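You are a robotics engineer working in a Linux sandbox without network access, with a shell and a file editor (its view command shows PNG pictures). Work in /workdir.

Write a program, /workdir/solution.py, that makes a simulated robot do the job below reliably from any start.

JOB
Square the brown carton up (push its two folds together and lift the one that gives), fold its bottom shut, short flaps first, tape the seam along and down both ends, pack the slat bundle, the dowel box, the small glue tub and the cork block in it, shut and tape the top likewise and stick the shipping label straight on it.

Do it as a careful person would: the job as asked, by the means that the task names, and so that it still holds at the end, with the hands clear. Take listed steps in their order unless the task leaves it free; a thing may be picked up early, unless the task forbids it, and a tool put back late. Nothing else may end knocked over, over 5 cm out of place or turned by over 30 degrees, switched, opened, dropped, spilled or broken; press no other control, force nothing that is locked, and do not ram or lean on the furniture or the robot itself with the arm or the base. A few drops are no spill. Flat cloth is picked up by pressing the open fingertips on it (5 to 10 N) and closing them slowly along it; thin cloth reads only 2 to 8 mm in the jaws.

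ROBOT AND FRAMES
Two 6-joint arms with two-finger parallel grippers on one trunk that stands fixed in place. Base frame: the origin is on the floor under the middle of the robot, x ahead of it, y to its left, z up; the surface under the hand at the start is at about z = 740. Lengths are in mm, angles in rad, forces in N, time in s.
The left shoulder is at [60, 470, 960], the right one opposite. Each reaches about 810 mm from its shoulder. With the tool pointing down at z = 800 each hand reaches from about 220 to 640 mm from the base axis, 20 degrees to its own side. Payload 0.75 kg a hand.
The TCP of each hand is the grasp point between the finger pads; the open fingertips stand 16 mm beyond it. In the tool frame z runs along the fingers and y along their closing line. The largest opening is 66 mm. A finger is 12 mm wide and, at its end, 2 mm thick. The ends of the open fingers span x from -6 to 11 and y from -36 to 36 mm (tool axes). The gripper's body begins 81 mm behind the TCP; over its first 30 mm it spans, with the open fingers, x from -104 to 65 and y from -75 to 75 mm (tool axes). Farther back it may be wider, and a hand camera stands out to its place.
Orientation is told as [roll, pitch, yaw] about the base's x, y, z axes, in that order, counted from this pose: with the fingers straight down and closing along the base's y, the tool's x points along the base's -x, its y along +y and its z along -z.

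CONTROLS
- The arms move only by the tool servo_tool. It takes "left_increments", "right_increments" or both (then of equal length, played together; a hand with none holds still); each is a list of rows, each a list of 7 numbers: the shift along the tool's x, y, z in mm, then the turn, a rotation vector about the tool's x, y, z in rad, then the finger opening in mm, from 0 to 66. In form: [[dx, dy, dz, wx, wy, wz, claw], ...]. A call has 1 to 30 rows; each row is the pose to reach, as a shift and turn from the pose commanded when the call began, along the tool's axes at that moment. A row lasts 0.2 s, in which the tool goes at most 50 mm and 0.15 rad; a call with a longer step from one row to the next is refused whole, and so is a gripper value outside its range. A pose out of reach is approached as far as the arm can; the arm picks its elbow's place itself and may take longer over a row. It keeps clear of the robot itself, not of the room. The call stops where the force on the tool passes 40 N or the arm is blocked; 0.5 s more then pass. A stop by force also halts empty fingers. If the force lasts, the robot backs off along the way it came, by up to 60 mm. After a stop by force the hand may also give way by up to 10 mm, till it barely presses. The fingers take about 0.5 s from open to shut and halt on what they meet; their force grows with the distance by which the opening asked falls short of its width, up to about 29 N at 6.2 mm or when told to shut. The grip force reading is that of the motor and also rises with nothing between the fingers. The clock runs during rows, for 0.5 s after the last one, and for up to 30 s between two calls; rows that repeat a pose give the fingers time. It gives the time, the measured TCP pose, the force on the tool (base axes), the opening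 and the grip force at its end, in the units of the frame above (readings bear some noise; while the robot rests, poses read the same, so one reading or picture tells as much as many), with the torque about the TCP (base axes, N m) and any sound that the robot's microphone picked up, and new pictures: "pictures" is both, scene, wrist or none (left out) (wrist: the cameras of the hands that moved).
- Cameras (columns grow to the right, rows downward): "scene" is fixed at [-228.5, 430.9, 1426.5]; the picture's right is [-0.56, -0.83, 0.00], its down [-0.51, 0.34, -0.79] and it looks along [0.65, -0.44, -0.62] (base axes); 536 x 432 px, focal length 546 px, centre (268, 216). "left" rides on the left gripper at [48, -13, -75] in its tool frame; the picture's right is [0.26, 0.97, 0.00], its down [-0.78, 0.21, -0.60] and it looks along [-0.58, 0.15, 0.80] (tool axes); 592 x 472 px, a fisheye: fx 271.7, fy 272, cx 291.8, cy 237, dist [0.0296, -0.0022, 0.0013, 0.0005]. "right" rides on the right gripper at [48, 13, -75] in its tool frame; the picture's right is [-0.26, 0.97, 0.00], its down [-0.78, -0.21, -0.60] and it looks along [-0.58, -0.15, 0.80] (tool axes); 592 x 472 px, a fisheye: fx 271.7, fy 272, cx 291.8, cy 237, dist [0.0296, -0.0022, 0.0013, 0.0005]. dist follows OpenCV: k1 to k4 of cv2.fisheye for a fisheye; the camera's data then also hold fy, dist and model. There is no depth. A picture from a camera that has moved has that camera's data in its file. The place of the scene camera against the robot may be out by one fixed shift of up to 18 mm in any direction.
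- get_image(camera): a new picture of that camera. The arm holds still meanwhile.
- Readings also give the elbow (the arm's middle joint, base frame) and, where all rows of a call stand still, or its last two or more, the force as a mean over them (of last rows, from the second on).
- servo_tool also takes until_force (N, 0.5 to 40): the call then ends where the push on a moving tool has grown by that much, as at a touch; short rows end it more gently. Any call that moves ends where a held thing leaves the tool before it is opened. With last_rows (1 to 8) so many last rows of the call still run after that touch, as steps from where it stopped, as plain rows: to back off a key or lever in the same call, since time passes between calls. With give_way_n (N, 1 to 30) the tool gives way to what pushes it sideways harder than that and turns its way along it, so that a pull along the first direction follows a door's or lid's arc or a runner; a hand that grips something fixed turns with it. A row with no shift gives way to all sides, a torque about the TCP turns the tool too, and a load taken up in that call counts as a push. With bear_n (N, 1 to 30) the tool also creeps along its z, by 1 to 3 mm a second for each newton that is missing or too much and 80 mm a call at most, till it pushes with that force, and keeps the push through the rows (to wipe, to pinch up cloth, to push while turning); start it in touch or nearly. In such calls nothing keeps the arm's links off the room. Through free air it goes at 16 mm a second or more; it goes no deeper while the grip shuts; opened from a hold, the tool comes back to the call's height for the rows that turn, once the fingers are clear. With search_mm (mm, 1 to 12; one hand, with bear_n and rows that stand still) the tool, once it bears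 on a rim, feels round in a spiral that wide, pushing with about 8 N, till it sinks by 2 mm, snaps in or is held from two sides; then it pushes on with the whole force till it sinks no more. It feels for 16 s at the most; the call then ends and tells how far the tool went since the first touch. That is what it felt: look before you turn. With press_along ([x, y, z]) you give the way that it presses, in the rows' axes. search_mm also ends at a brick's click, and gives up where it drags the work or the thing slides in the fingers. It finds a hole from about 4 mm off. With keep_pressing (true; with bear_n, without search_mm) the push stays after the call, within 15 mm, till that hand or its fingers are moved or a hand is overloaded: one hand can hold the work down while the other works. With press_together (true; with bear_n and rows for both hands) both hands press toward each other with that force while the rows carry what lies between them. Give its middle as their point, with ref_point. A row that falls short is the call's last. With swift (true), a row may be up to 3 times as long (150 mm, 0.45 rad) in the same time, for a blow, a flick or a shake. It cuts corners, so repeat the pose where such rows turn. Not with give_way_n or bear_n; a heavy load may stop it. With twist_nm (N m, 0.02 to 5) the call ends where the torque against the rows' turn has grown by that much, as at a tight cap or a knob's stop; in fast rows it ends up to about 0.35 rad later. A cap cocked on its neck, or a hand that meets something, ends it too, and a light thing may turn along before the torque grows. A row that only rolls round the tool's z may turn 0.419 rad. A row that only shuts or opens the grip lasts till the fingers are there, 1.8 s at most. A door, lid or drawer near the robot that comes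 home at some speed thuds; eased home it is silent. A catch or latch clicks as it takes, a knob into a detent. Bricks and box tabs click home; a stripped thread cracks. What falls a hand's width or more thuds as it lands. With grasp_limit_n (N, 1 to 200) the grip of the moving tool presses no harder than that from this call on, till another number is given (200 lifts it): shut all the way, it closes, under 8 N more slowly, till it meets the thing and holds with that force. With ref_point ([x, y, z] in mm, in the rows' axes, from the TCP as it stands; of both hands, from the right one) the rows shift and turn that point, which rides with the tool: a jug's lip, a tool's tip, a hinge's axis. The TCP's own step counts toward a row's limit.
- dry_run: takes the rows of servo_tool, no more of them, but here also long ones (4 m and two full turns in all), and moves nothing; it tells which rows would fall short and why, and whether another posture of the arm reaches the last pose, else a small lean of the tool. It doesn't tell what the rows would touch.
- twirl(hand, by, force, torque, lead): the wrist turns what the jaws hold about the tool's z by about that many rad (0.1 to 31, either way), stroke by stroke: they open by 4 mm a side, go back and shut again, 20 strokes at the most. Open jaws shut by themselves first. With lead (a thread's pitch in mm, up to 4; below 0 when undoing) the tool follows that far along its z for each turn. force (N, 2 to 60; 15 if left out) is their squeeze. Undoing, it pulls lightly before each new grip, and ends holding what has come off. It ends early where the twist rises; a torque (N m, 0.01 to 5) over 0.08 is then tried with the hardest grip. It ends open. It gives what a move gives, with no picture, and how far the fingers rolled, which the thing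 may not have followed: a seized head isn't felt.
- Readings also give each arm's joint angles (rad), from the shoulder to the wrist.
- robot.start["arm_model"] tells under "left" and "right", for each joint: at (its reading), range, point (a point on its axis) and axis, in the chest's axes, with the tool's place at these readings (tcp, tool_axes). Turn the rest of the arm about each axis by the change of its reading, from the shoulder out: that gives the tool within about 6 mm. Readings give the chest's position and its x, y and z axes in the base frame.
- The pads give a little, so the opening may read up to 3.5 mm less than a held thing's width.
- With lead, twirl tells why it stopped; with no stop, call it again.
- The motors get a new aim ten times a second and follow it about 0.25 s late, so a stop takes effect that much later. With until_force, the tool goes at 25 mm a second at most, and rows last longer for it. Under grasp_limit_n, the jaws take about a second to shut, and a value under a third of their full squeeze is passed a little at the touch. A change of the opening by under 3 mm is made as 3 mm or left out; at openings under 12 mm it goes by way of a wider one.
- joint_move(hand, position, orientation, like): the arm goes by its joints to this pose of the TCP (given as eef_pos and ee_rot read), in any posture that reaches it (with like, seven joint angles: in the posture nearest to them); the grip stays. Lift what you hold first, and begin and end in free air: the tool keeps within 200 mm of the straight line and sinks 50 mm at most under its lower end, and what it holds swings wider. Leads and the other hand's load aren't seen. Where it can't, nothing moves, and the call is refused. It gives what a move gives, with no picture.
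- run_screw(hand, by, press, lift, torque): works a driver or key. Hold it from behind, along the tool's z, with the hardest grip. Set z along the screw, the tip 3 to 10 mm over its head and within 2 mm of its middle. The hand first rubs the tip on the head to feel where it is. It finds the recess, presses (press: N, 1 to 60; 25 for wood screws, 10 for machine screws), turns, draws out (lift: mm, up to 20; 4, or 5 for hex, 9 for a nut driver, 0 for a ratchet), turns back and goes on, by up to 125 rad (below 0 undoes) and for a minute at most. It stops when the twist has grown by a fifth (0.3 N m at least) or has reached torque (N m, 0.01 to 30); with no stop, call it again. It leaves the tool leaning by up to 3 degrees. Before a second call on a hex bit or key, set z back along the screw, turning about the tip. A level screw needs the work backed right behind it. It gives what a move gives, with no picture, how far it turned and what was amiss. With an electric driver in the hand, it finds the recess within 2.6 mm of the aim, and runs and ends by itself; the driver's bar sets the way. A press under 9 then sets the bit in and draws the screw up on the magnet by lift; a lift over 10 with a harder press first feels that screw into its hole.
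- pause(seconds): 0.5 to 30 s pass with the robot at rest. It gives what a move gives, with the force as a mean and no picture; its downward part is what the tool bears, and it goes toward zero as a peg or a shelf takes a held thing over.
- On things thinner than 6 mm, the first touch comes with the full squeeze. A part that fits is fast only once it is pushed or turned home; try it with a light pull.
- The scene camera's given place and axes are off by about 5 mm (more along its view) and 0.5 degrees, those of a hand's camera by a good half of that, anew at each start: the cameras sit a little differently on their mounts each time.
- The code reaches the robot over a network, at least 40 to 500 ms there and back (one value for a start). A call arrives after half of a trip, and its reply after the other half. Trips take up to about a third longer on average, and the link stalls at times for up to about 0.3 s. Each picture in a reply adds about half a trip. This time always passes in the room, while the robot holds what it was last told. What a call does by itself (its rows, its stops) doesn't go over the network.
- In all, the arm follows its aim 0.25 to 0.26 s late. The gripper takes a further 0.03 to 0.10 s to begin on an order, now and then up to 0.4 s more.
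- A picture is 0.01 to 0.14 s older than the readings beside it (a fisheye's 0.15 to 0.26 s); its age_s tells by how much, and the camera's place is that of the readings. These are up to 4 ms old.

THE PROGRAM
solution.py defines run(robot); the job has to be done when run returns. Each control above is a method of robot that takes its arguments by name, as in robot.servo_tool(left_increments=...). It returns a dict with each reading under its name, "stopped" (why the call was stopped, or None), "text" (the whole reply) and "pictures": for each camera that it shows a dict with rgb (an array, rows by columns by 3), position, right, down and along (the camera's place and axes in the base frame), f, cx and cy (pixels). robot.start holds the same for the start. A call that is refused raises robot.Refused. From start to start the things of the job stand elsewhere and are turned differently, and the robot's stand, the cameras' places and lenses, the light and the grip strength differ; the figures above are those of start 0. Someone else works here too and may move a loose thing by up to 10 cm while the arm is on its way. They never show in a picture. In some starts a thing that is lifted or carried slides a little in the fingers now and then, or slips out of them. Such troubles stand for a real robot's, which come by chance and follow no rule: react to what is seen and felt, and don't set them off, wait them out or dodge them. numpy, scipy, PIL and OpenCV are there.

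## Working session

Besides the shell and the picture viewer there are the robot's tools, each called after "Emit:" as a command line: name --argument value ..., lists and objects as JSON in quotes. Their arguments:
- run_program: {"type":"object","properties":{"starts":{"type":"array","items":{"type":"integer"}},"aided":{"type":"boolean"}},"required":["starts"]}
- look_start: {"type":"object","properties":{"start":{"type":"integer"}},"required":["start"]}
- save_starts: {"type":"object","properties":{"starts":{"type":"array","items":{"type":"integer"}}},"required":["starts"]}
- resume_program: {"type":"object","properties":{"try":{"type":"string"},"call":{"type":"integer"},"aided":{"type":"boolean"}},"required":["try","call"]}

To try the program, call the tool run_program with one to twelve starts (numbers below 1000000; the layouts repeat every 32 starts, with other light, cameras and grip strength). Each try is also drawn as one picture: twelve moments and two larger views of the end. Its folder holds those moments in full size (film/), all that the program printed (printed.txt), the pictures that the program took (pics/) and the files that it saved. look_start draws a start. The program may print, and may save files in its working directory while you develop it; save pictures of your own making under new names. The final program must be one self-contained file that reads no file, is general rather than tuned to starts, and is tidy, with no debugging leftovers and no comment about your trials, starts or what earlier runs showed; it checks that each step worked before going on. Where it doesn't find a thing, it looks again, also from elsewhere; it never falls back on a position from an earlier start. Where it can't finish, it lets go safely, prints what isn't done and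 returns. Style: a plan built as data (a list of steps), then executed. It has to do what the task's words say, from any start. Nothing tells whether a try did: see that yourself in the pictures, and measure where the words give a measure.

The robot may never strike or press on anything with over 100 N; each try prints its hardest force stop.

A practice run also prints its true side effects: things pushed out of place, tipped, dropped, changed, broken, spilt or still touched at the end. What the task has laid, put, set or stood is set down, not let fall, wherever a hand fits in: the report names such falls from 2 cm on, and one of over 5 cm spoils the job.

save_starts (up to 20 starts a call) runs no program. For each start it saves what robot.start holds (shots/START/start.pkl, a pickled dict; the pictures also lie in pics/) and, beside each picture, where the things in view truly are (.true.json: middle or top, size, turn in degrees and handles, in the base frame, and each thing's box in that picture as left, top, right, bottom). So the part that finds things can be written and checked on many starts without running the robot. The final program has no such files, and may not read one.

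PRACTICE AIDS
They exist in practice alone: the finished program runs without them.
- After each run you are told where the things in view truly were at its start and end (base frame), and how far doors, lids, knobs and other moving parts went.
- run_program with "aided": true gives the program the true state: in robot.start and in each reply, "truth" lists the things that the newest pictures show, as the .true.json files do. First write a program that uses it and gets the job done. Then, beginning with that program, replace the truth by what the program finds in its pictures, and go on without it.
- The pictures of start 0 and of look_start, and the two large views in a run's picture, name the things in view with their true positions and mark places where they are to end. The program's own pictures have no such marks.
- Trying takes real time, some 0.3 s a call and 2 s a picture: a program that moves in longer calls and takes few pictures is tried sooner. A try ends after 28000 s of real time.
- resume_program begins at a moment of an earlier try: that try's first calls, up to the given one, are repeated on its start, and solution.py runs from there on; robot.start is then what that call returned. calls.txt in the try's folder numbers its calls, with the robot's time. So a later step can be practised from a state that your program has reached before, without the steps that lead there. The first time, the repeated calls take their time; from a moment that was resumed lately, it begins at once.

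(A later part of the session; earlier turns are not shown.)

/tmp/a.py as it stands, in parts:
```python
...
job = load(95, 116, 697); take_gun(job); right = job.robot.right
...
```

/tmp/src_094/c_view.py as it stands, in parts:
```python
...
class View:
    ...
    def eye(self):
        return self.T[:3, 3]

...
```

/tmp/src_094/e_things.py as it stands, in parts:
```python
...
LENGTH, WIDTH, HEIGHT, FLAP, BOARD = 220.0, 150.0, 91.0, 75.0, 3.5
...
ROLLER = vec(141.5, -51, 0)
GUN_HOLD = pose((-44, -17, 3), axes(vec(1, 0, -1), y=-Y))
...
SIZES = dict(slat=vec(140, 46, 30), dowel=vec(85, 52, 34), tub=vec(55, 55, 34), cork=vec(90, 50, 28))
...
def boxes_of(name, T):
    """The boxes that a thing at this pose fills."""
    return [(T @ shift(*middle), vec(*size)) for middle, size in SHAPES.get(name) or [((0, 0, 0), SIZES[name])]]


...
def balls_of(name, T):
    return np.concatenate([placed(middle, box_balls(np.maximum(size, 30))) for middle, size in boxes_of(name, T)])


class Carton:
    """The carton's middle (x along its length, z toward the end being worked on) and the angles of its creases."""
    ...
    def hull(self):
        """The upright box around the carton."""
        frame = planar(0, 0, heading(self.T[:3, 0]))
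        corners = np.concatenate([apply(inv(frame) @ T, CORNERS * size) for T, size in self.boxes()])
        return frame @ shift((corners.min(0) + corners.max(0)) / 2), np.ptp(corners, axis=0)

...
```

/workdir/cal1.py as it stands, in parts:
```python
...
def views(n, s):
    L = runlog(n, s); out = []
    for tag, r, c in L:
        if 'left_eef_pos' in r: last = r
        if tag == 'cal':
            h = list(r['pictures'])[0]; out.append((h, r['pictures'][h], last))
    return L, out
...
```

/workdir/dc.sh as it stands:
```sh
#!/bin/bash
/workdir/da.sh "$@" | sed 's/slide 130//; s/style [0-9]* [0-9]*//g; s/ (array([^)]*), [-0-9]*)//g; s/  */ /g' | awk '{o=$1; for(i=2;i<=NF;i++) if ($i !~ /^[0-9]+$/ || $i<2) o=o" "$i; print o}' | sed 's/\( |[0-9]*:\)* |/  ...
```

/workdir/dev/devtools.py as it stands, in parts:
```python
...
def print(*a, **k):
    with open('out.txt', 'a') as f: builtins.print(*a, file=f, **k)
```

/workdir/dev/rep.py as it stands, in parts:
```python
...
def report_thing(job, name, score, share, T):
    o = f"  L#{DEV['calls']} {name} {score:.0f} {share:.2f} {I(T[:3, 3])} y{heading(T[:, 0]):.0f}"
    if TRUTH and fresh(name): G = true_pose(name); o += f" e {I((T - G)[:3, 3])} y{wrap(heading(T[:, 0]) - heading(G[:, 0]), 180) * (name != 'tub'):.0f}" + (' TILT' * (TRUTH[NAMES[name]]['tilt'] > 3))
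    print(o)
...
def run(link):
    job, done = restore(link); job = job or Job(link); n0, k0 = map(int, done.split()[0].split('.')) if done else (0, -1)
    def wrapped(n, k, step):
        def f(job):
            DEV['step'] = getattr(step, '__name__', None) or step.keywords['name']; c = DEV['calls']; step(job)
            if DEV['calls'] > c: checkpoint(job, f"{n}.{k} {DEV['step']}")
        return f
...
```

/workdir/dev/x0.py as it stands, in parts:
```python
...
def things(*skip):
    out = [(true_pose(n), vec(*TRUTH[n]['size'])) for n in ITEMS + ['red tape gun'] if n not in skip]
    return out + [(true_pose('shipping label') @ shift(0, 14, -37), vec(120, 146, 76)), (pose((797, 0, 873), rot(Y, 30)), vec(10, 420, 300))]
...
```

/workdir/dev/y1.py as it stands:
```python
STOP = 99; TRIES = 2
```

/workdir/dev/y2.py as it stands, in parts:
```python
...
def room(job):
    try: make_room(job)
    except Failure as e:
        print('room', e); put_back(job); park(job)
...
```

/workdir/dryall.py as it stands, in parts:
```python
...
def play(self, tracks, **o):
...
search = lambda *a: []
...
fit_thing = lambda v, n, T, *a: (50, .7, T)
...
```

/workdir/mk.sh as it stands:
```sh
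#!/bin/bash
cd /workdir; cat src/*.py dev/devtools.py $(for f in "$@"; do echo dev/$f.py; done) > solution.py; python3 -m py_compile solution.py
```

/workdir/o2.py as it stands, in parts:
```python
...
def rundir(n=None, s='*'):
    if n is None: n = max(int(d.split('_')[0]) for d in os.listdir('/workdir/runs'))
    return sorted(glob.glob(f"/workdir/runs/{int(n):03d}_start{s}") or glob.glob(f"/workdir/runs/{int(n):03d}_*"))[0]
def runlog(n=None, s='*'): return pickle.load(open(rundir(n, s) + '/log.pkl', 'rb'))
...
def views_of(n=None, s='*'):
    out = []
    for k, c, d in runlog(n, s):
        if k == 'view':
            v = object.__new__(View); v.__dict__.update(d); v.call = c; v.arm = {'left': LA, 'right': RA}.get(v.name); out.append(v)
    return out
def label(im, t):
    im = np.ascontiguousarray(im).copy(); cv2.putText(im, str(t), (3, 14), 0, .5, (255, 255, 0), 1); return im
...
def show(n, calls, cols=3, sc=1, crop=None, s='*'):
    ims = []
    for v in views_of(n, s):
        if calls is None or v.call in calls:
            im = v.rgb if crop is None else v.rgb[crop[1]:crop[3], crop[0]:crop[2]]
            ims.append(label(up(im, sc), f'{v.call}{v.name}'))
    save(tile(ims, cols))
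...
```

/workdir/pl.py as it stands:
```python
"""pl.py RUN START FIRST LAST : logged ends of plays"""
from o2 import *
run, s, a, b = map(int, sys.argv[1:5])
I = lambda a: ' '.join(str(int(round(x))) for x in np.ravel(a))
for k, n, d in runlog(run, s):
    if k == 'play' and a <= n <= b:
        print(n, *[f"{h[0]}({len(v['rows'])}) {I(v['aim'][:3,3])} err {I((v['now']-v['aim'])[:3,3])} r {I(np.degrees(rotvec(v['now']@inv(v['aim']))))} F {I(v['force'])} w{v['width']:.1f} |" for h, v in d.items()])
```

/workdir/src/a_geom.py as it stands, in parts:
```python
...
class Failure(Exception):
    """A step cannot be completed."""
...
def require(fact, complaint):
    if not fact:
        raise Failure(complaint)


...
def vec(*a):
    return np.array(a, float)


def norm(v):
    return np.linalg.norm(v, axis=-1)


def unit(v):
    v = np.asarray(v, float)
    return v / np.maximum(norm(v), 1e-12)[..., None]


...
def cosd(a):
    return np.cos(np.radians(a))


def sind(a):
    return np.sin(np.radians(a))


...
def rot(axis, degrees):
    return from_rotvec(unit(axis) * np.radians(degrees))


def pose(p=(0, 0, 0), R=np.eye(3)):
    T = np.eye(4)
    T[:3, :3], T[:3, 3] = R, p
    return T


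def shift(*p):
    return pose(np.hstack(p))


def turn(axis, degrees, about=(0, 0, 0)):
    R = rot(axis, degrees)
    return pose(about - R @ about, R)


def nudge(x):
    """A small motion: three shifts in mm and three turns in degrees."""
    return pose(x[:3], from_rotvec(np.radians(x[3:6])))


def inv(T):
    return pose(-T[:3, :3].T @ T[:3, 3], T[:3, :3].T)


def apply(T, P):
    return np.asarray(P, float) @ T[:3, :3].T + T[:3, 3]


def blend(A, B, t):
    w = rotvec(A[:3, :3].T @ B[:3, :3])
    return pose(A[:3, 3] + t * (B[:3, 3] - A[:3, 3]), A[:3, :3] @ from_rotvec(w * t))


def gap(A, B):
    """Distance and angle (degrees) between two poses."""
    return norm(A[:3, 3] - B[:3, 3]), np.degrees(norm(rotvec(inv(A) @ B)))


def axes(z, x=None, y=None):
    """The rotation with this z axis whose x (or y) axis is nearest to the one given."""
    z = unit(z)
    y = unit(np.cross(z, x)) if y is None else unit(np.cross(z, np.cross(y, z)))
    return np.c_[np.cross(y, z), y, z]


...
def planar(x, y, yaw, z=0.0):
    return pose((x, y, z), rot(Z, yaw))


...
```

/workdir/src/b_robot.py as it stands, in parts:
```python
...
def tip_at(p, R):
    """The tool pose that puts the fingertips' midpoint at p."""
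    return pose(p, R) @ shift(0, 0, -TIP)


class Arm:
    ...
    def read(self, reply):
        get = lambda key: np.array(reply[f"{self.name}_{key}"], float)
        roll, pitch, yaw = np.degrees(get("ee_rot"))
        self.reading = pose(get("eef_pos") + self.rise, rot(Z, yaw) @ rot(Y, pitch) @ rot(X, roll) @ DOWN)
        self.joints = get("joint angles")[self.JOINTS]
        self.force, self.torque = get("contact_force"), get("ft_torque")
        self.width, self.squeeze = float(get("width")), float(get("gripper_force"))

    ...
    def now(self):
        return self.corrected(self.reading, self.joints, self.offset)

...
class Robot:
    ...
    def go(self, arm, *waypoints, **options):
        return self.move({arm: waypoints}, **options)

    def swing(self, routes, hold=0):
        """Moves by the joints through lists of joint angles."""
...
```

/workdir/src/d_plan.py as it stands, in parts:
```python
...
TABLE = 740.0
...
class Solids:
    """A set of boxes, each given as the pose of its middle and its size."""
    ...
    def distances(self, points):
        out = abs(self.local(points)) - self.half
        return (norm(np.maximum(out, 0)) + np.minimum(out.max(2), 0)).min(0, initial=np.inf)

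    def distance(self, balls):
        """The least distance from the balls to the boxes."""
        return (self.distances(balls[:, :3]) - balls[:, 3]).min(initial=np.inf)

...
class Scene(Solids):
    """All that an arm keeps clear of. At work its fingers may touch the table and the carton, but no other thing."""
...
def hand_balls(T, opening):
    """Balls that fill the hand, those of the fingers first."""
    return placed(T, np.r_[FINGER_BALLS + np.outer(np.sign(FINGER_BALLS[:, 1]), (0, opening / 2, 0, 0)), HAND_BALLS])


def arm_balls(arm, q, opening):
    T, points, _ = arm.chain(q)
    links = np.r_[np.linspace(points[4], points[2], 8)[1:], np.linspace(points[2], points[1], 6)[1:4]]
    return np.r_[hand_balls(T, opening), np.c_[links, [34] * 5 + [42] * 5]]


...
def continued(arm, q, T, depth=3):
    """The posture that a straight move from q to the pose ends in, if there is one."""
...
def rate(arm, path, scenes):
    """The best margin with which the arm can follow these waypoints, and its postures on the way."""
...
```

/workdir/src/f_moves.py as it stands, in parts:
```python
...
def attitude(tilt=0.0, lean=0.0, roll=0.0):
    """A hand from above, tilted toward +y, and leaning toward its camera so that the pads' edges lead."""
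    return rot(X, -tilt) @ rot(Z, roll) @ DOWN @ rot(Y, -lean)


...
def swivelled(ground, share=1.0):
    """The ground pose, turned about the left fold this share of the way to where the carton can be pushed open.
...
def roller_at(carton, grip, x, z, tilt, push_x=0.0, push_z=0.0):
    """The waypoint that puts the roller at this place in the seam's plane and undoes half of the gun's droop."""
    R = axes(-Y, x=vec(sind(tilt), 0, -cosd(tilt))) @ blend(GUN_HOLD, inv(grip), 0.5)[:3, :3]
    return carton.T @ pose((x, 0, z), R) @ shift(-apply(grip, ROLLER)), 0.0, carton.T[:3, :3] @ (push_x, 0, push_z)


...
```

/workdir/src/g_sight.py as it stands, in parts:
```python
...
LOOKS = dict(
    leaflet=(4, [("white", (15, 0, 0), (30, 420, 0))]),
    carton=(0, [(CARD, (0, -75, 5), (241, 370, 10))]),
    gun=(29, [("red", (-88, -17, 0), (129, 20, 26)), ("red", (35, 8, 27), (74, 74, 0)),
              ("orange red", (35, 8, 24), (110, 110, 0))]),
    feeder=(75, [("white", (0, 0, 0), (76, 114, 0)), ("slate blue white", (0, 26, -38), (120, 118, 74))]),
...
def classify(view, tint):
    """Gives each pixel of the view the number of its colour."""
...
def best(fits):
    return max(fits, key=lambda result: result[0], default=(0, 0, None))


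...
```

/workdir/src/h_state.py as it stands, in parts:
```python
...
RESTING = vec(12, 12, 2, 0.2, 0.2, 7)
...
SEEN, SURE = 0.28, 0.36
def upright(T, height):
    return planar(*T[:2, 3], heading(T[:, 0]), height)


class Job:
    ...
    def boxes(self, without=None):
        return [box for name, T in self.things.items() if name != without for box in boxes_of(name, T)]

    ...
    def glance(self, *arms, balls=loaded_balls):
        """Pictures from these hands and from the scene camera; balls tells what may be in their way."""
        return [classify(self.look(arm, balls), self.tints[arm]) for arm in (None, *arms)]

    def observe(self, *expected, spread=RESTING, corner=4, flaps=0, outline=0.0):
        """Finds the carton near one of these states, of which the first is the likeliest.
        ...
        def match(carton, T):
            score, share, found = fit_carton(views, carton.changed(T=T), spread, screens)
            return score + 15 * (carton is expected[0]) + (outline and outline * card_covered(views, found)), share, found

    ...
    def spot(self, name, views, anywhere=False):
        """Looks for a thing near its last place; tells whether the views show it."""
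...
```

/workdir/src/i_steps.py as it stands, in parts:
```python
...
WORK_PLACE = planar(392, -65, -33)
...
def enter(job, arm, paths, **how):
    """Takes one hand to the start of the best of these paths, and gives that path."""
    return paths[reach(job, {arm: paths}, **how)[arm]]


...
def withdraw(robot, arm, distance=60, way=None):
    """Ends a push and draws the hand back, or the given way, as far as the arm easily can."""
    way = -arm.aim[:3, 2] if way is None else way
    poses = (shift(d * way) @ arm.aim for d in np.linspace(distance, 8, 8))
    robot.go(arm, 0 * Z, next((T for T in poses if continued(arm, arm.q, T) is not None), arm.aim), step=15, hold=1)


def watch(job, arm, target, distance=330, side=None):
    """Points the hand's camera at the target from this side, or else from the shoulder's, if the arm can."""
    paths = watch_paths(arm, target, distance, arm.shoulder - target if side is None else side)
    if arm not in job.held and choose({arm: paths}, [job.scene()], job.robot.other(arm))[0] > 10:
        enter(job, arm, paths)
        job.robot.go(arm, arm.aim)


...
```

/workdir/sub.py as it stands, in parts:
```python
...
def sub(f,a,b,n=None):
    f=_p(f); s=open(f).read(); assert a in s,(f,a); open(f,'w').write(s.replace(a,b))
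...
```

```bash
cd /workdir && cat > /tmp/q5.py <<'E'
from o2 import *
V = views_of(96, 136); last = None
for v in V:
    t = v.truth.get('cork block')
    if t and t['centre'] != last and v.call < 260: print(v.call, v.step, t['centre'], t['yaw'], t['seen']); last = t['centre']
show(96, [51, 52, 59, 60, 70, 71, 167, 168, 178], 3, .75, s=136)
E
rm -f v/a.png; ./py /tmp/q5.py; ./py pl.py 96 136 47 60
```

```text
4 survey [605.0, 232.0, 754.0] -62.0 4
51 square_up [535.0, 230.0, 754.0] -63.0 51
59 square_up [532.0, 233.0, 754.0] -63.0 59
79 square_up [530.0, 234.0, 754.0] -64.0 79
95 square_up [528.0, 236.0, 754.0] -65.0 95
112 square_up [527.0, 238.0, 754.0] -65.0 112
127 square_up [526.0, 239.0, 754.0] -65.0 127
173 square_up [503.0, 160.0, 754.0] -65.0 173
178 square_up [498.0, 175.0, 754.0] -66.0 178
47 l(2) 373 423 1020 err 1 0 0 r 0 0 0 F 6 -1 1 w66.1 |
48 l(1) 373 423 1020 err -1 0 0 r 0 0 0 F 2 0 0 w0.0 |
49 l(14) 549 151 799 err -3 1 -1 r 0 0 0 F -10 4 2 w0.0 |
50 r(11) 405 -191 818 err -1 0 0 r 0 0 1 F -4 -4 2 w66.1 |
54 l(6) 547 153 768 err -1 0 0 r 0 0 0 F 1 -1 4 w0.0 | r(6) 403 -189 778 err -1 -1 -1 r 0 0 0 F 0 -1 2 w66.1 |
55 r(2) 403 -189 778 err 0 2 1 r 0 0 0 F -3 -1 -1 w66.1 |
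56 r(2) 403 -189 778 err 1 -1 0 r 0 0 0 F 3 3 -2 w66.1 |
57 l(8) 547 153 754 err 4 -4 11 r -1 -1 0 F -8 2 15 w0.0 | r(8) 403 -188 763 err 0 -2 3 r 0 0 0 F -3 -2 12 w66.1 |
58 l(9) 547 153 799 err -1 1 -3 r 0 0 0 F 8 -3 -4 w0.0 | r(9) 403 -189 818 err 1 -1 -1 r 0 0 0 F -1 0 -5 w66.1 |
```

View /workdir/v/a.png

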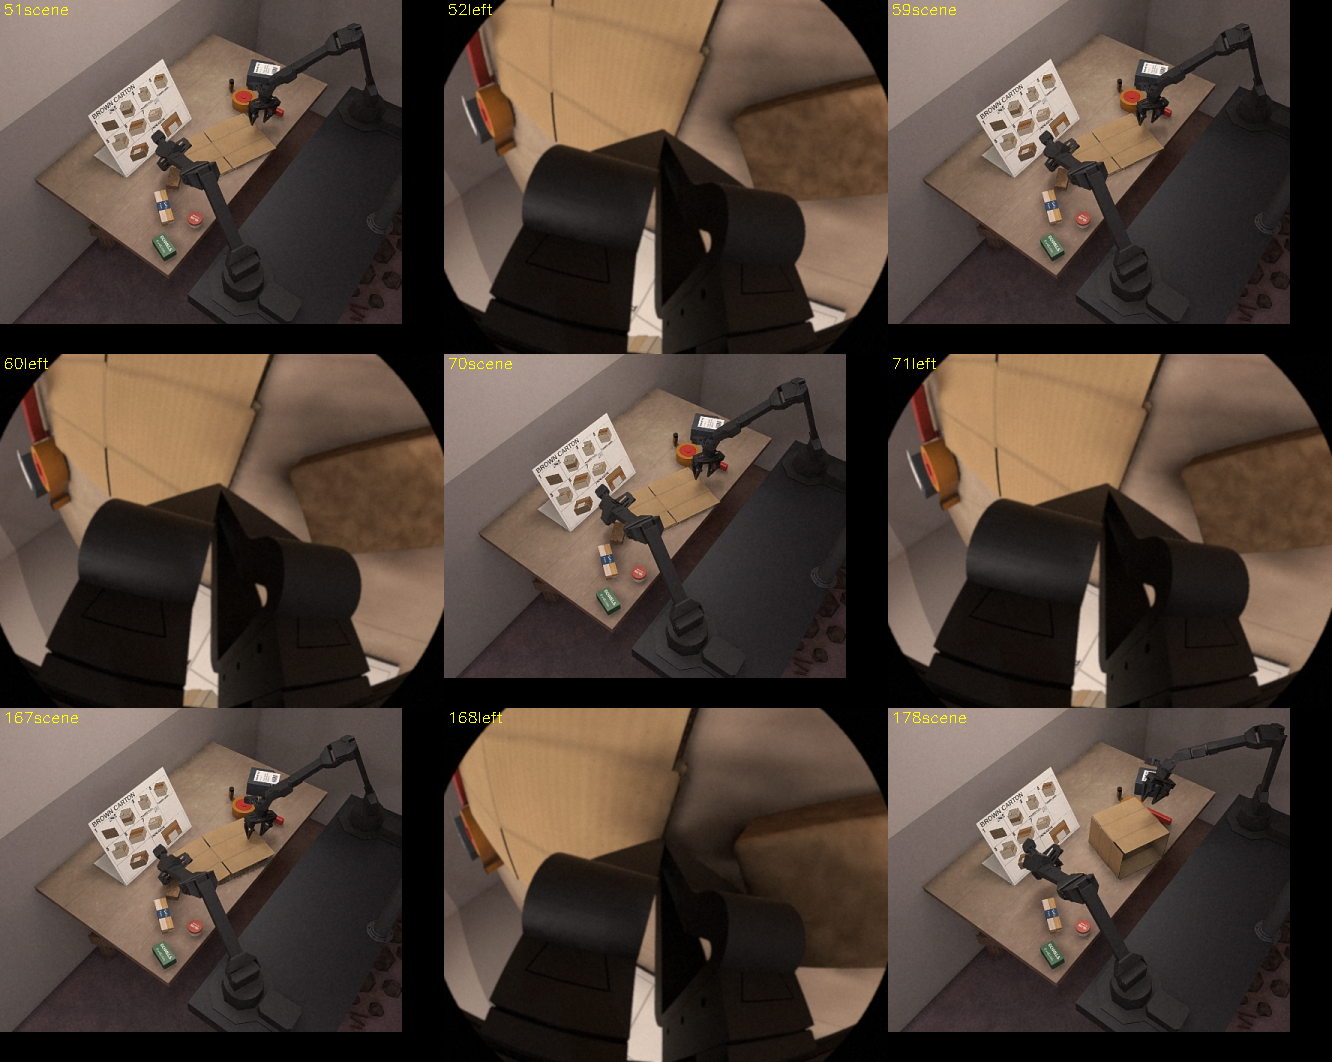

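```bash
cd /workdir && cat > /tmp/q6.py <<'E'
from o2 import *
L = runlog(96, 136); F = next(d['frame'] for k, n, d in L if k == 'carton')
for call, c, yaw in ((57, (533, 232), -63), (126, (526, 239), -65), (159, (526, 239), -65)):
    d = [d for k, n, d in L if k == 'play' and n <= call and 'left' in d][-1]['left']
    S = Solids(boxes_of('cork', F @ planar(*c, yaw, 754)))
    for T in (d['now'], d['aim']):
        B = hand_balls(T, 0); ds = S.distances(B[:, :3]) - B[:, 3]; i = ds.argmin()
        print(call, T[:3, 3], ds[i].round(1), apply(inv(T), B[i, :3]), B[i, 3], B[i, :3])
    print(T[:3, :3])
E
./py /tmp/q6.py; grep -n "pick" runs/096_start136/out.txt | head -8
```

```text
57 [551.36 149.5  765.56] 4.6 [ 10.2   8.4 -24. ] 8.4 [544.76 172.58 778.77]
57 [547.42 153.05 754.27] -5.7 [ 10.2   8.4 -24. ] 8.4 [541.05 175.93 767.93]
[[-0.94  0.34 -0.02]
 [ 0.29  0.78 -0.56]
 [-0.18 -0.53 -0.83]]
126 [548.61 154.35 797.66] 34.1 [  8.51   6.   -11.  ] 5.995 [542.73 167.53 802.22]
126 [547.88 152.87 799.26] 35.9 [  8.51   6.   -11.  ] 5.995 [542.09 166.14 803.71]
[[-0.94  0.34 -0.02]
 [ 0.29  0.78 -0.56]
 [-0.18 -0.53 -0.83]]
159 [548.73 151.33 759.1 ] 4.9 [ 12.28  11.36 -40.  ] 11.36 [541.33 186.15 783.85]
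159 [547.17 153.41 754.27] -0.0 [ 12.28  11.36 -40.  ] 11.36 [540.08 188.12 779.27]
[[-0.94  0.34 -0.02]
 [ 0.29  0.78 -0.56]
 [-0.18 -0.53 -0.83]]
7:  pick 12.3 l2 r0
11:  pick 12.3 l2 r0
15:  pick 12.3 l2 r0
19:  pick 12.3 l2 r0
23:  pick 12.3 l2 r0
28:  pick 20.0 l0
29:  pick 20.0 r0
39:  pick -1.9 l2 r0
```

```bash
cd /workdir && cp -r src bak/src_096 && for d in runs/09[0-6]*; do [ -f $d/out.txt ] && grep -A1 "  touch" $d/out.txt | grep -v "^--" | awk -v d=$d '/touch/{t=$0; getline; if ($0 !~ /contact/) print substr(d,6), t}'; done | head -20
cat > /tmp/e.py <<'E'
from sub import sub
sub('g_sight', "    return score - 100 * (not likely), share * likely, T @ nudge(x)", "    return score if likely else min(score, 0), share * likely, T @ nudge(x)")
sub('g_sight', """    label=(0, [("white", (0, 0, 0), (76, 114, 0))]))
""", """    label=(0, [("white", (0, 0, 0), (76, 114, 0))]))
LOOKS.update({f"fallen {name}": (SIZES[name][1] / 2, [(own, at, (x, z, y)) for own, at, (x, y, z) in LOOKS[name][1]])
              for name in ("slat", "dowel", "cork")})
""")
sub('h_state', """        \"\"\"Looks for a thing near its last place; tells whether the views show it.\"\"\"
        near, screens = self.things[name], [self.carton.hull(), *self.boxes(name)]
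        turns = np.zeros(1) if name == "tub" else np.arange(-82.5, 91, 7.5)
        guesses = search(views, LOOKS[name], None if anywhere else near, turns, screens)
        guesses = [upright(near, TABLE + LOOKS[name][0]), *guesses]
        score, share, T = best(fit_thing(views, name, T, RESTING, screens) for T in guesses)
        report_thing(self, name, score, share, T)  #dev
        found = share > (SEEN if gap(T, guesses[0])[0] < 8 else SURE)
""", """        \"\"\"Looks for a thing near its last place, lying flat or on its side; tells whether the views show it.\"\"\"
        last, screens, fits = self.things[name], [self.carton.hull(), *self.boxes(name)], []
        turns = np.zeros(1) if name == "tub" else np.arange(-82.5, 91, 7.5)
        for looks, roll in ((name, 0), (f"fallen {name}", 90)):
            if looks in LOOKS and best(fits)[1] < 0.5:
                guesses = search(views, LOOKS[looks], None if anywhere else last, turns, screens)
                for guess in (upright(last, TABLE + LOOKS[looks][0]), *guesses):
                    score, share, T = fit_thing(views, looks, guess, RESTING, screens)
                    fits.append((score - roll / 18, share, T @ turn(X, roll)))
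        score, share, T = best(fits)
        report_thing(self, name, score, share, T)  #dev
        found = share > (SEEN if norm((T - last)[:2, 3]) < 8 and T[:3, 2] @ last[:3, 2] > 0.5 else SURE)
""")
sub('f_moves', """def stow_path(""", """def tipping_paths(T, size):
    \"\"\"Ways for closed fingers to tip an item that stands on its side toward the pose's y axis.\"\"\"
    stops = [(0, y - size[2] / 2, size[1] / 2 + z) for y, z in ((-25, 45), (-25, -7), (40, -7), (25, 45))]
    return [[(T @ tip_at(stop, rot(Z, side) @ attitude(0, lean)), 0.0) for stop in stops]
            for lean in (10, 30, 45) for side in range(0, 360, 45)]


def stow_path(""")
sub('i_steps', """def locate(job, arm, name):
    \"\"\"Where a thing is now; if it is not seen at once, the hand goes to look for it.\"\"\"
    last = job.things[name][:3, 3]
    for n, target in enumerate([None, last, *(last + rot(Z, a) @ (120 * X) for a in (0, 120, 240))]):
        if n:
            watch(job, arm, target)
        if job.spot(name, job.glance(arm), anywhere=n > 1):
            return job.things[name]
    raise Failure(f"the {name} is not to be seen")
""", """def tip_back(job, arm, name):
    \"\"\"Pushes an item that has fallen on its side over, toward where there is more room.\"\"\"
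    T, solids = job.things[name], Solids([job.carton.hull(), *job.boxes(name)])
    sides = [upright(T, T[2, 3]) @ turn(Z, angle) for angle in (0, 180)]
    side = max(sides, key=lambda T: solids.distance(balls_of(name, T @ shift(45 * Y))))
    job.robot.go(arm, *enter(job, arm, tipping_paths(side, SIZES[name]), without=name, enough=10), step=8, hold=2)
    job.things[name] = upright(side @ shift(45 * Y), TABLE + LOOKS[name][0])


def locate(job, arm, name):
    \"\"\"Where a thing lies now, flat on the table; if it is not seen at once, the hand goes to look for it.\"\"\"
    for n, aside in enumerate([0 * X, 0 * X, *(rot(Z, angle) @ (120 * X) for angle in (0, 120, 240))]):
        if n:
            watch(job, arm, job.things[name][:3, 3] + aside)
        if job.spot(name, job.glance(arm), anywhere=n > 1):
            if job.things[name][2, 2] > 0.5:
                return job.things[name]
            tip_back(job, arm, name)
    raise Failure(f"the {name} is not seen lying on the table")
""")
sub('i_steps', "        if not job.spot(name, job.glance(arm)) or not near(job.things[name], T):\n            continue", "        if not job.spot(name, job.glance(arm)) or not near(job.things[name], T):\n            continue")
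# survey within the limits
sub('i_steps', """            robot.swing({arm: [posture + aside * vec(0, 0, 0, 0, 0, 4)] for arm in robot.arms}, hold=3)
""", """            robot.swing({arm: [arm.limited(posture + aside * vec(0, 0, 0, 0, 0, 4), 0.25)] for arm in robot.arms}, hold=3)
""")
sub('b_robot', """    def postures(self, T):""", """    def limited(self, q, slack):
        return np.clip(q, self.limits[:, 0] + slack, self.limits[:, 1] - slack)

    def postures(self, T):""")
sub('d_plan', "        return np.clip(q, arm.limits[:, 0] + 0.2, arm.limits[:, 1] - 0.2)", "        return arm.limited(q, 0.2)")
sub('b_robot', "        self.q, self.aim = self.joints + self.offset, self.now", "        self.q, self.aim = self.limited(self.joints, 0.02) + self.offset, self.now")
sub('b_robot', """    \"\"\"The robot did not accept a call.\"\"\"""", """    \"\"\"The robot did not accept a call, or kept an arm from going where it was told.\"\"\"""") if False else None
sub('a_geom', "The robot did not accept a call.", "The robot did not accept a call, or kept an arm from going where it was told.")
sub('b_robot', """            raise (Slip if "the held thing" in stopped else Failure)(stopped)""", """            raise (Slip if "the held thing" in stopped else Failure if reply["stopped"] else Refusal)(stopped)""")
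sub('i_steps', """    robot.go(arm, 0 * Z, next((T for T in poses if continued(arm, arm.q, T) is not None), arm.aim), step=15, hold=1)
""", """    with contextlib.suppress(Refusal):
        robot.go(arm, 0 * Z, next((T for T in poses if continued(arm, arm.q, T) is not None), arm.aim), step=15, hold=1)
""")
sub('i_steps', """    for arm in robot.arms:
        withdraw(robot, arm)
    require(job.observe(*job.mishaps).flaps[4] > 45""", """    for arm in robot.arms:
        withdraw(robot, arm, way=unit(0.7 * Z - arm.aim[:3, 2]))
    require(job.observe(*job.mishaps).flaps[4] > 45""")
sub('b_robot', """        \"\"\"Trims the commands until the soft joints hold the tools where they are meant to be.\"\"\"
        for _ in range(4):
            off = [arm for arm in arms if max(gap(arm.now, arm.aim) / vec(1, 0.7)) > within]
""", """        \"\"\"Trims the commands until the soft joints hold the tools where they are meant to be, or these are blocked.\"\"\"
        for _ in range(4):
            off = {arm: arm.now for arm in arms if max(gap(arm.now, arm.aim) / vec(1, 0.7)) > within}
""")
sub('b_robot', """            self.play({arm: [(arm.q, arm.opening, arm.push)] * 2 for arm in off})
""", """            self.play({arm: [(arm.q, arm.opening, arm.push)] * 2 for arm in off})
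            arms = [arm for arm in off if gap(arm.now, off[arm])[0] > 1.2 or gap(arm.now, arm.aim)[0] < 5]
""")
sub('i_steps', """    if left.now[2, 3] > low[2, 3] + 5 or right.now[2, 3] > high[2, 3] - 2:
        return False
""", """    require(left.now[2, 3] < low[2, 3] + 5 and right.now[2, 3] < high[2, 3] - 2, "a hand does not get down to the table")
""")
sub('i_steps', """    right = job.robot.right
    grounds = [swivelled(""", """    right = job.robot.right
    if job.carton.corner > 7:
        return
    grounds = [swivelled(""")
E
./py /tmp/e.py; grep -n "dryall\|stages\|PLAN" dryall.py | head; cat sub.py
```

```text
096_start136   touch 11.3 2.0
096_start136   touch 9.2 1.8
096_start136   touch 8.6 2.0
096_start136   touch 6.5 2.1
096_start136   touch 5.3 2.2
1:"""dryall.py LAYOUTS STEPS: kinematic run on layouts from shots"""
57:        for n, (title, steps) in enumerate(PLAN):
def _p(f): return '/workdir/' + (f if '.' in f else f'src/{f}.py')
def sub(f,a,b,n=None):
    f=_p(f); s=open(f).read(); assert a in s,(f,a); open(f,'w').write(s.replace(a,b))
def cut(f,a,b,new):
    """replace from the start of a up to (not including) b; b None = end of file"""
    f=_p(f); s=open(f).read(); i=s.index(a); j=s.index(b,i+1) if b else len(s); open(f,'w').write(s[:i]+new+s[j:])
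```

```bash
cd /workdir && cat > /tmp/e.py <<'E'
from sub import sub
sub('j_main', """    ("make room for the carton", [put_back, make_room]),
    ("square the carton up", [swivel, square_up, keep_room, stand_up]),
""", """    ("square the carton up", [put_back, make_room, swivel, square_up, keep_room, stand_up]),
""")
E
./py /tmp/e.py
cat > pt6.py <<'E'
"""pt6.py RUN STARTS: replays every logged spot() of a box item"""
from o2 import *
import o2, re
res = []
o2.report_thing = lambda job, name, score, share, T: res.append((score, share, T))
N = dict(slat='slat bundle', dowel='dowel box', tub='small glue tub', cork='cork block', gun='red tape gun', feeder='shipping label')
for s in eval(sys.argv[2]):
    L = runlog(sys.argv[1], s); V = {v.call: v for v in views_of(sys.argv[1], s)}; tints = {}; cart = []
    for k, c, x in L:
        if k == 'carton': tints.update(x['tints']); F = x['frame']; cart.append((c, x['got']))
    out = []
    for l in open(rundir(sys.argv[1], s) + '/out.txt'):
        m = re.match(r'\s*L#(\d+) (slat|dowel|cork) (\S+) (\S+) (\S+) (\S+) (\S+) y(\S+)', l)
        if not m or float(m[4]) > .56: continue
        c, name = int(m[1]), m[2]; views = [V[c]]
        while views[0].name != 'scene': views.insert(0, V[views[0].call - 1])
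        for v in views: classify(v, tints[v.name])
        job = object.__new__(Job); job.carton = Carton(**([g for n, g in cart if n <= c] or [cart[0][1]])[-1]); t = views[-1].truth
        job.things = {k: F @ planar(*t[n]['centre'][:2], t[n]['yaw'], TABLE + LOOKS[k][0]) for k, n in N.items() if n in t}
        ok = job.spot(name, views); sc, sh, T = res[-1]
        out.append(f"{c} {name} {m[4]}->{sh:.2f}{'F' * (T[2, 2] < .5)}{'' if ok else '?'}{'(T)' * (t[N[name]]['tilt'] > 30)} e{norm(T[:3, 3] - apply(F, t[N[name]]['centre'])):.0f}")
    print(s, '; '.join(out))
E
(OMP_NUM_THREADS=1 ./py pt6.py 96 '[138,139,128,135,147]' > /tmp/a.txt 2>&1 &  OMP_NUM_THREADS=1 ./py pt6.py 96 '[157,158,133,134,136,137]' > /tmp/b.txt 2>&1; wait; cat /tmp/a.txt /tmp/b.txt | cut -c1-1300)
```

```text
Traceback (most recent call last):
  File "/workdir/pt6.py", line 20, in <module>
    ok = job.spot(name, views); sc, sh, T = res[-1]
  File "/workdir/src/h_state.py", line 106, in spot
    score, share, T = fit_thing(views, looks, guess, RESTING, screens)
                      ~~~~~~~~~^^^^^^^^^^^^^^^^^^^^^^^^^^^^^^^^^^^^^^^
  File "/workdir/src/g_sight.py", line 219, in fit_thing
    score, share, x = fit(views, model, spread, " ".join(names), screens, (6, 5, 4, 3, 2, 1.5, 1.2, 1.2))
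                      ~~~^^^^^^^^^^^^^^^^^^^^^^^^^^^^^^^^^^^^^^^^^^^^^^^^^^^^^^^^^^^^^^^^^^^^^^^^^^^^^^^^
  File "/workdir/src/g_sight.py", line 173, in fit
    k = visible(view, middles, solids)
  File "/workdir/src/g_sight.py", line 124, in visible
    return view.frames(points) & ~solids.hide(points, view.eye) & (view.past_robot(points) > -8)
                                                                   ~~~~~~~~~~~~~~~^^^^^^^^
  File "/workdir/src/c_view.py", line 39, in past_robot
    centres, radii, sight = self.robot_balls[:, :3] - self.eye, self.robot_balls[:, 3], P - self.eye
                            ~~~~~~~~~~~~~~~~^^^^^^^
TypeError: 'NoneType' object is not subscriptable
Traceback (most recent call last):
  File "/workdir/pt6.py", line 20, in <module>
    ok = job.spot(name, views); sc, sh, T = res[-1]
  File "/workdir/src/h_state.py", line 106, in spot
    score, share, T = fit_thing(views, looks, guess, RESTING, screens)
                      ~~~~~~~~~^^^^^^^^^^^^^^^^^^^^^^^^^^^^^^^^^^^^^^^
  File "/workdir/src/g_sight.py", line 219, in fit_thing
    score, share, x = fit(views, model, spread, " ".join(names), screens, (6, 5, 4, 3, 2, 1.5, 1.2, 1.2))
                      ~~~^^^^^^^^^^^^^^^^^^^^^^^^^^^^^^^^^^^^^^^^^^^^^^^^^^^^^^^^^^^^^^^^^^^^^^^^^^^^^^^^
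  File "/workdir/src/g_sight.py", line 173, in fit
    k = visible(view, middles, solids)
  File "/workdir/src/g_sight.py", line 124, in visible
    return view.frames(points) & ~solids.hide(points, view.eye) & (view.past_robot(points) > -8)
                                                                   ~~~~~~~~~~~~~~~^^^^^^^^
  File "/workdir/src/c_view.py", line 39, in past_robot
    centres, radii, sight = self.robot_balls[:, :3] - self.eye, self.robot_balls[:, 3], P - self.eye
                            ~~~~~~~~~~~~~~~~^^^^^^^
TypeError: 'NoneType' object is not subscriptable
```

```bash
cd /workdir && python3 - <<'E'
s = open('o2.py').read()
s = s.replace("out.append(v)\n    return out", "out.append(v)\n            v.robot_balls = np.concatenate([arm_balls(a, v.hands[a.name][1], v.hands[a.name][2]) for a in (LA, RA)])\n    return out")
open('o2.py', 'w').write(s)
E
(OMP_NUM_THREADS=1 ./py pt6.py 96 '[138,139,128,135,147]' > /tmp/a.txt 2>&1 &  OMP_NUM_THREADS=1 ./py pt6.py 96 '[157,158,133,134,136,137]' > /tmp/b.txt 2>&1; wait; cat /tmp/a.txt /tmp/b.txt | cut -c1-1300)
```

```text
Traceback (most recent call last):
  File "/workdir/pt6.py", line 21, in <module>
    out.append(f"{c} {name} {m[4]}->{sh:.2f}{'F' * (T[2, 2] < .5)}{'' if ok else '?'}{'(T)' * (t[N[name]]['tilt'] > 30)} e{norm(T[:3, 3] - apply(F, t[N[name]]['centre'])):.0f}")
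                                             ~~~~^~~~~~~~~~~~~~~~
TypeError: can't multiply sequence by non-int of type 'numpy.bool'
Traceback (most recent call last):
  File "/workdir/pt6.py", line 21, in <module>
    out.append(f"{c} {name} {m[4]}->{sh:.2f}{'F' * (T[2, 2] < .5)}{'' if ok else '?'}{'(T)' * (t[N[name]]['tilt'] > 30)} e{norm(T[:3, 3] - apply(F, t[N[name]]['centre'])):.0f}")
                                             ~~~~^~~~~~~~~~~~~~~~
TypeError: can't multiply sequence by non-int of type 'numpy.bool'
```

```bash
cd /workdir && sed -i "s/'F' \* (T\[2, 2\] < .5)/'F' * bool(T[2, 2] < .5)/" pt6.py
(OMP_NUM_THREADS=1 ./py pt6.py 96 '[138,139,128,135,147]' > /tmp/a.txt 2>&1 &  OMP_NUM_THREADS=1 ./py pt6.py 96 '[157,158,133,134,136,137]' > /tmp/b.txt 2>&1; wait; cat /tmp/a.txt /tmp/b.txt | cut -c1-1300)
```

```text
138 127 slat 0.48->0.48 e3; 328 slat 0.56->0.56 e0; 330 slat 0.56->0.55 e0; 335 slat 0.55->0.55 e2; 338 slat 0.56->0.56 e3; 465 cork 0.25->0.75F(T) e1; 468 cork 0.26->0.71F(T) e1; 472 cork 0.23->0.65F(T) e4; 476 cork 0.41->0.68F(T) e2; 478 cork 0.41->0.66F(T) e2; 483 cork 0.29->0.75F(T) e1; 485 cork 0.28->0.75F(T) e1; 489 cork 0.31->0.73F(T) e0; 493 cork 0.42->0.78F(T) e2; 496 cork 0.28->0.70F(T) e1; 498 cork 0.29->0.70F(T) e1; 502 cork 0.37->0.67F(T) e1; 505 cork 0.31->0.73F(T) e1; 507 cork 0.30->0.73F(T) e1; 511 cork 0.43->0.69F(T) e1; 515 cork 0.27->0.73F(T) e0; 517 cork 0.27->0.73F(T) e0; 522 cork 0.42->0.68F(T) e1; 526 cork 0.28->0.75F(T) e0; 528 cork 0.28->0.76F(T) e0; 532 cork 0.42->0.70F(T) e1; 535 cork 0.28->0.75F(T) e1; 537 cork 0.28->0.74F(T) e0; 541 cork 0.41->0.69F(T) e1; 544 cork 0.28->0.74F(T) e0
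139 138 dowel 0.53->0.53 e3; 138 cork 0.54->0.53 e2
128 101 slat 0.56->0.56 e0; 101 cork 0.55->0.55 e1
135 110 slat 0.56->0.56 e2; 110 dowel 0.53->0.53 e4; 110 cork 0.16->0.18? e2; 338 slat 0.55->0.55 e1; 365 dowel 0.55->0.54 e5; 367 dowel 0.54->0.51 e5
147 131 slat 0.51->0.50 e0; 131 cork 0.55->0.55 e1; 435 cork 0.52->0.52 e1; 437 cork 0.52->0.52 e1
157 106 slat 0.54->0.54 e2
158 134 cork 0.49->0.50 e1
133 
134 144 cork 0.46->0.47 e2
136 183 cork 0.56->0.56 e2; 385 slat 0.50->0.50 e5; 387 slat 0.50->0.51 e5; 391 slat 0.52->0.52 e5; 395 slat 0.43->0.43 e2; 428 dowel 0.50->0.49 e4
137 
```

```bash
cd /workdir && cat > /tmp/q7.py <<'E'
from o2 import *
import o2
def ra(carton, grip, share, x, z, tilt):
    R = axes(-Y, x=vec(sind(tilt), 0, -cosd(tilt))) @ blend(GUN_HOLD, inv(grip), 1 - share)[:3, :3]
    return carton.T @ pose((x, 0, z), R) @ shift(-apply(grip, ROLLER)), 0.0
places = [(145, -8, -9), (126, -8, -9), (126, 40, -9), (134, 72, 0), (94, 59, 8), (28, 59, 10), (-106, 59, 12), (-134, 68, 45), (-126, 42, 67), (-126, 0, 67), (-126, 2, 34), (-150, 0, 40), (-145, 85, 36), (60, 120, 10)]
for edge in (0, 36):
  for h, fl in ((HEIGHT / 2 + FLAP, [90] * 4 + [0] * 4), (HEIGHT / 2 + 2, [90] * 8)):
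    c = Carton(shift(edge * (X - .6 * Y)) @ shift(0, 0, TABLE + h) @ WORK_PLACE, 90, fl); S = Scene(c.boxes(), [])
    for droop in (0, 10, 20, -6):
        grip = inv(GUN_HOLD) @ turn(Y, droop, GUN_HOLD[:3, 3]); o = []
        for share in (0, .5, 1):
            P = [ra(c, grip, 1 - share, *p) for p in places]
            m, qs = rate(RA, P, [S]); G = inv(c.T) @ P[5][0] @ grip
            o.append(f"{m:.0f} cock {np.degrees(np.arcsin(G[2, 2])):.0f} handtilt {np.degrees(np.arccos(-P[5][0][2, 2])):.0f}")
        print(edge, round(h), droop, o)
E
./py /tmp/q7.py; grep -h "G#.* gun" runs/09[56]*/out.txt | sed 's/.*r \[ *//' | awk '{print int($2+0.5)}' | sort -n | uniq -c | tr '\n' ';'
```

```text
0 120 0 ['39 cock 0 handtilt 46', '39 cock 0 handtilt 46', '39 cock 0 handtilt 46']
0 120 10 ['37 cock -10 handtilt 46', '46 cock -5 handtilt 41', '42 cock -0 handtilt 36']
0 120 20 ['34 cock -20 handtilt 46', '52 cock -10 handtilt 36', '22 cock -0 handtilt 27']
0 120 -6 ['40 cock 6 handtilt 46', '35 cock 3 handtilt 49', '29 cock 0 handtilt 52']
0 48 0 ['8 cock 0 handtilt 46', '8 cock 0 handtilt 46', '8 cock 0 handtilt 46']
0 48 10 ['6 cock -10 handtilt 46', '10 cock -5 handtilt 41', '13 cock -0 handtilt 36']
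0 48 20 ['3 cock -20 handtilt 46', '11 cock -10 handtilt 36', '10 cock -0 handtilt 27']
0 48 -6 ['7 cock 6 handtilt 46', '6 cock 3 handtilt 49', '4 cock 0 handtilt 52']
36 120 0 ['40 cock 0 handtilt 46', '40 cock 0 handtilt 46', '40 cock 0 handtilt 46']
36 120 10 ['38 cock -10 handtilt 46', '45 cock -5 handtilt 41', '31 cock -0 handtilt 36']
36 120 20 ['35 cock -20 handtilt 46', '44 cock -10 handtilt 36', '-inf cock -0 handtilt 27']
36 120 -6 ['41 cock 6 handtilt 46', '36 cock 3 handtilt 49', '30 cock 0 handtilt 52']
36 48 0 ['8 cock 0 handtilt 46', '8 cock 0 handtilt 46', '8 cock 0 handtilt 46']
36 48 10 ['6 cock -10 handtilt 46', '10 cock -5 handtilt 41', '13 cock -0 handtilt 36']
36 48 20 ['3 cock -20 handtilt 46', '11 cock -10 handtilt 36', '17 cock -0 handtilt 27']
36 48 -6 ['7 cock 6 handtilt 46', '6 cock 3 handtilt 49', '4 cock 0 handtilt 52']
     27 0;     52 1;     31 2;     14 3;      9 4;     13 5;      8 6;      9 7;      8 8;      6 9;     22 10;     19 11;     23 12;     13 13;      3 14;      2 15;
```

```bash
cd /workdir && cat > /tmp/q8.py <<'E'
import glob, re, collections
R = collections.defaultdict(list)
for d in sorted(glob.glob('runs/09[1346]*') + glob.glob('runs/095*')):
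    try: L = open(d + '/out.txt').read().split('\n')
    except Exception: continue
    droop = None; seen = set()
    for l in L:
        m = re.match(r'\s*G#\d+ gun \S+ (\S+) d .* r \[\s*(\S+)\s+(\S+)', l)
        if m: droop = float(m[3])
        if l.startswith('CK') or 'Trying' in l: seen = set()
        m = re.match(r'\s*s (126 40 -9 -10|28 59 10 0 -14|-106 59 12 0 -14|-126 0 67 8) .*?\|(.*)', l)
        if m and m[1] not in seen:
            seen.add(m[1]); need = {'126': 2, '28': 3, '-106': 4, '-126': 2}[m[1].split()[0]]
            R[m[1], droop > 7].append(('snap' in m[2], m[2].count('rip') < need))
for k in sorted(R): print(k, len(R[k]), 'snaps', sum(a for a, b in R[k]), 'short', sum(b for a, b in R[k]))
E
python3 /tmp/q8.py
```

```text
('-106 59 12 0 -14', False) 71 snaps 1 short 1
('-106 59 12 0 -14', True) 20 snaps 1 short 2
('-126 0 67 8', False) 71 snaps 30 short 2
('-126 0 67 8', True) 20 snaps 9 short 3
('126 40 -9 -10', False) 71 snaps 30 short 3
('126 40 -9 -10', True) 20 snaps 7 short 10
('28 59 10 0 -14', False) 71 snaps 0 short 9
('28 59 10 0 -14', True) 20 snaps 2 short 4
```

```bash
cd /workdir && cat > /tmp/e.py <<'E'
from sub import sub
sub('f_moves', "and undoes half of the gun's droop.", "and undoes most of the gun's droop.")
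sub('f_moves', "blend(GUN_HOLD, inv(grip), 0.5)", "blend(GUN_HOLD, inv(grip), 0.85)")
E
./py /tmp/e.py; ./py - <<'E'
from o2 import *
c = Carton(np.eye(4), 90); grip = inv(GUN_HOLD) @ turn(Y, 10, GUN_HOLD[:3, 3])
G = roller_at(c, grip, 0, 50, 10)[0] @ grip; print('cock', np.degrees(np.arcsin(G[2, 2])))
E
sed -i 's/    def wrapped(n, k, step):/    n0 -= SHIFT * (n0 > 1)\n    def wrapped(n, k, step):/' dev/rep.py; echo "STOP = 8; TRIES = 3; SHIFT = 1" > dev/y1.py; ./mk.sh rep y1; ./dc.sh '[10,20,29,8]'
```

```text
cock -1.4772065399116538
8 |4: 0 0 |11:
10 |1: spot gun 6.1 slide |4: 0 0 |11:
20 |1: spot gun 10.0 |4: 0 0 |11:
29 |1: spot dowel 5.8 |4: 0 0 |9: HANDS CLOSE bare HANDS CLOSE bare |11:
```

Emit:
resume_program --try "096_start138" --call 465 --aided true

```text
start 138: the program ran to its end; ended at 1089 s after 40 calls; force stops 0; side effects: none; picture: runs/097_start138/film.png
truly, at the start (base frame, mm): brown carton middle [330.0, 74.0, 742.0], turned -95.0 degrees; slat bundle middle [370.0, 307.0, 755.0], turned 158.0 degrees; brown carton inside top [290.0, 78.0, 818.0], turned -95.0 degrees; dowel box middle [331.0, 418.0, 757.0], turned -168.0 degrees; small glue tub middle [510.0, 393.0, 757.0], turned -55.0 degrees; cork block middle [574.0, 178.0, 754.0], turned 155.0 degrees; shipping label middle [503.0, -483.0, 815.0], turned -92.0 degrees; brown carton back wall middle [317.0, -75.0, 751.0], turned to 178.0 degrees (shut 90.0, open 0.0); brown carton back top flap middle [400.0, -82.0, 751.0], turned to 0.0 degrees (shut 90.0, open 0.0); brown carton back bottom flap middle [233.0, -68.0, 751.0], turned to 0.0 degrees (shut 90.0, open 0.0); brown carton front top flap middle [413.0, 67.0, 742.0], turned to 0.0 degrees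 (shut 90.0, open 0.0); brown carton left wall middle [333.0, 109.0, 748.0], turned to 2.0 degrees (shut 90.0, open 0.0); brown carton left top flap middle [412.0, 102.0, 748.0], turned to 0.0 degrees (shut 90.0, open 0.0); brown carton front bottom flap middle [246.0, 81.0, 742.0], turned to 0.0 degrees (shut 90.0, open 0.0); brown carton left bottom flap middle [253.0, 116.0, 748.0], turned to 0.0 degrees (shut 90.0, open 0.0); red tape gun middle [448.0, -270.0, 769.0], turned 16.0 degrees
truly, at the end (base frame, mm): brown carton middle [359.0, -36.0, 787.0], turned 154.0 degrees; slat bundle middle [351.0, 51.0, 762.0], turned -116.0 degrees; brown carton inside top [393.0, 33.0, 748.0], turned 154.0 degrees; dowel box middle [419.0, -8.0, 764.0], turned -117.0 degrees; small glue tub middle [333.0, 20.0, 794.0], turned -2.0 degrees; cork block middle [417.0, -8.0, 795.0], turned 68.0 degrees; shipping label middle [503.0, -483.0, 815.0], turned -92.0 degrees; brown carton left top flap middle [492.0, -16.0, 868.0], turned to 0.0 degrees (shut 90.0, open 0.0); brown carton front top flap middle [359.0, -36.0, 871.0], turned to 0.9 degrees (shut 90.0, open 0.0); brown carton back top flap middle [424.0, 103.0, 872.0], turned to -0.5 degrees (shut 90.0, open 0.0); brown carton right top flap middle [291.0, 83.0, 867.0], turned to -0.0 degrees (shut 90.0, open 0.0); brown carton left wall middle [492.0, -16.0, 788.0], turned to 88.6 degrees (shut 90.0, open 0.0); brown carton back wall middle [424.0, 103.0, 788.0], turned to 91.4 degrees (shut 90.0, open 0.0); brown carton left bottom flap middle [457.0, 0.0, 746.0], turned to 89.7 degrees (shut 90.0, open 0.0); brown carton front bottom flap middle [376.0, -2.0, 742.0], turned to 89.9 degrees (shut 90.0, open 0.0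); brown carton back bottom flap middle [407.0, 69.0, 742.0], turned to 89.9 degrees (shut 90.0, open 0.0)
truly, parts that move: brown carton back wall turns from 90 (shut) to 0 (open) degrees: 178 at the start, 45 to 178 on the way, 91.4 at the end; brown carton back top flap turns from 90 (shut) to 0 (open) degrees: 0 at the start, -4.3 to 1.7 on the way, -0.5 at the end; brown carton back bottom flap turns from 90 (shut) to 0 (open) degrees: 0 at the start, -7.3 to 90.3 on the way, 89.9 at the end; brown carton front top flap turns from 90 (shut) to 0 (open) degrees: 0 at the start, -0.6 to 7.9 on the way, 0.9 at the end; brown carton left wall turns from 90 (shut) to 0 (open) degrees: 2 at the start, 2 to 135 on the way, 88.6 at the end; brown carton left top flap turns from 90 (shut) to 0 (open) degrees: 0 at the start, 0 to 0 on the way, 0 at the end; brown carton front bottom flap turns from 90 (shut) to 0 (open) degrees: 0 at the start, -1.5 to 90.3 on the way, 89.9 at the end; brown carton left bottom flap turns from 90 (shut) to 0 (open) degrees: 0 at the start, 0 to 90 on the way, 89.7 at the end
```

```bash
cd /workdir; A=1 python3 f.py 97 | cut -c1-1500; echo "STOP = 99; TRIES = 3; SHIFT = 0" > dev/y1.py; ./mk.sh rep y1
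```

```text
==097_start138
restored 096_start138/ck_1005.5_321.pkl 8.-1 start_afresh 7.0; L#468 cork 56 0.71 604 102 766 y-17 e 0 -1 1 y-1 TILT; pick 9.1 l11; pick 20.0 l0; L#476 cork 68 0.75 544 121 753 y160; L#478 cork 67 0.74 544 121 753 y160; pick 8.1 l17; L#482 cork 33 0.64 544 121 753 y161; L#486 cork 38 0.67 545 121 753 y161; gr cork 50.8 9.7 -0.7 -1 -1.2; pick 5.2 l0; C#494 75 0.48 384 32 790 y-26 c92 0 -1 -1 1 e2.2; pick 5.2 l0; G#497 cork 18 0.54 d 0 0 2 r 2.4 -2.6 2.5 w50.6 true -2 1 4; down 0 0 -2 | -1 0 -1; P cork True 42 -25 5 yaw 94 tilt 180; in cork 0.69 0.29 0.29* 0.22 0.20 0.33* 0.25; <cork 505>; ALL DONE 14
```

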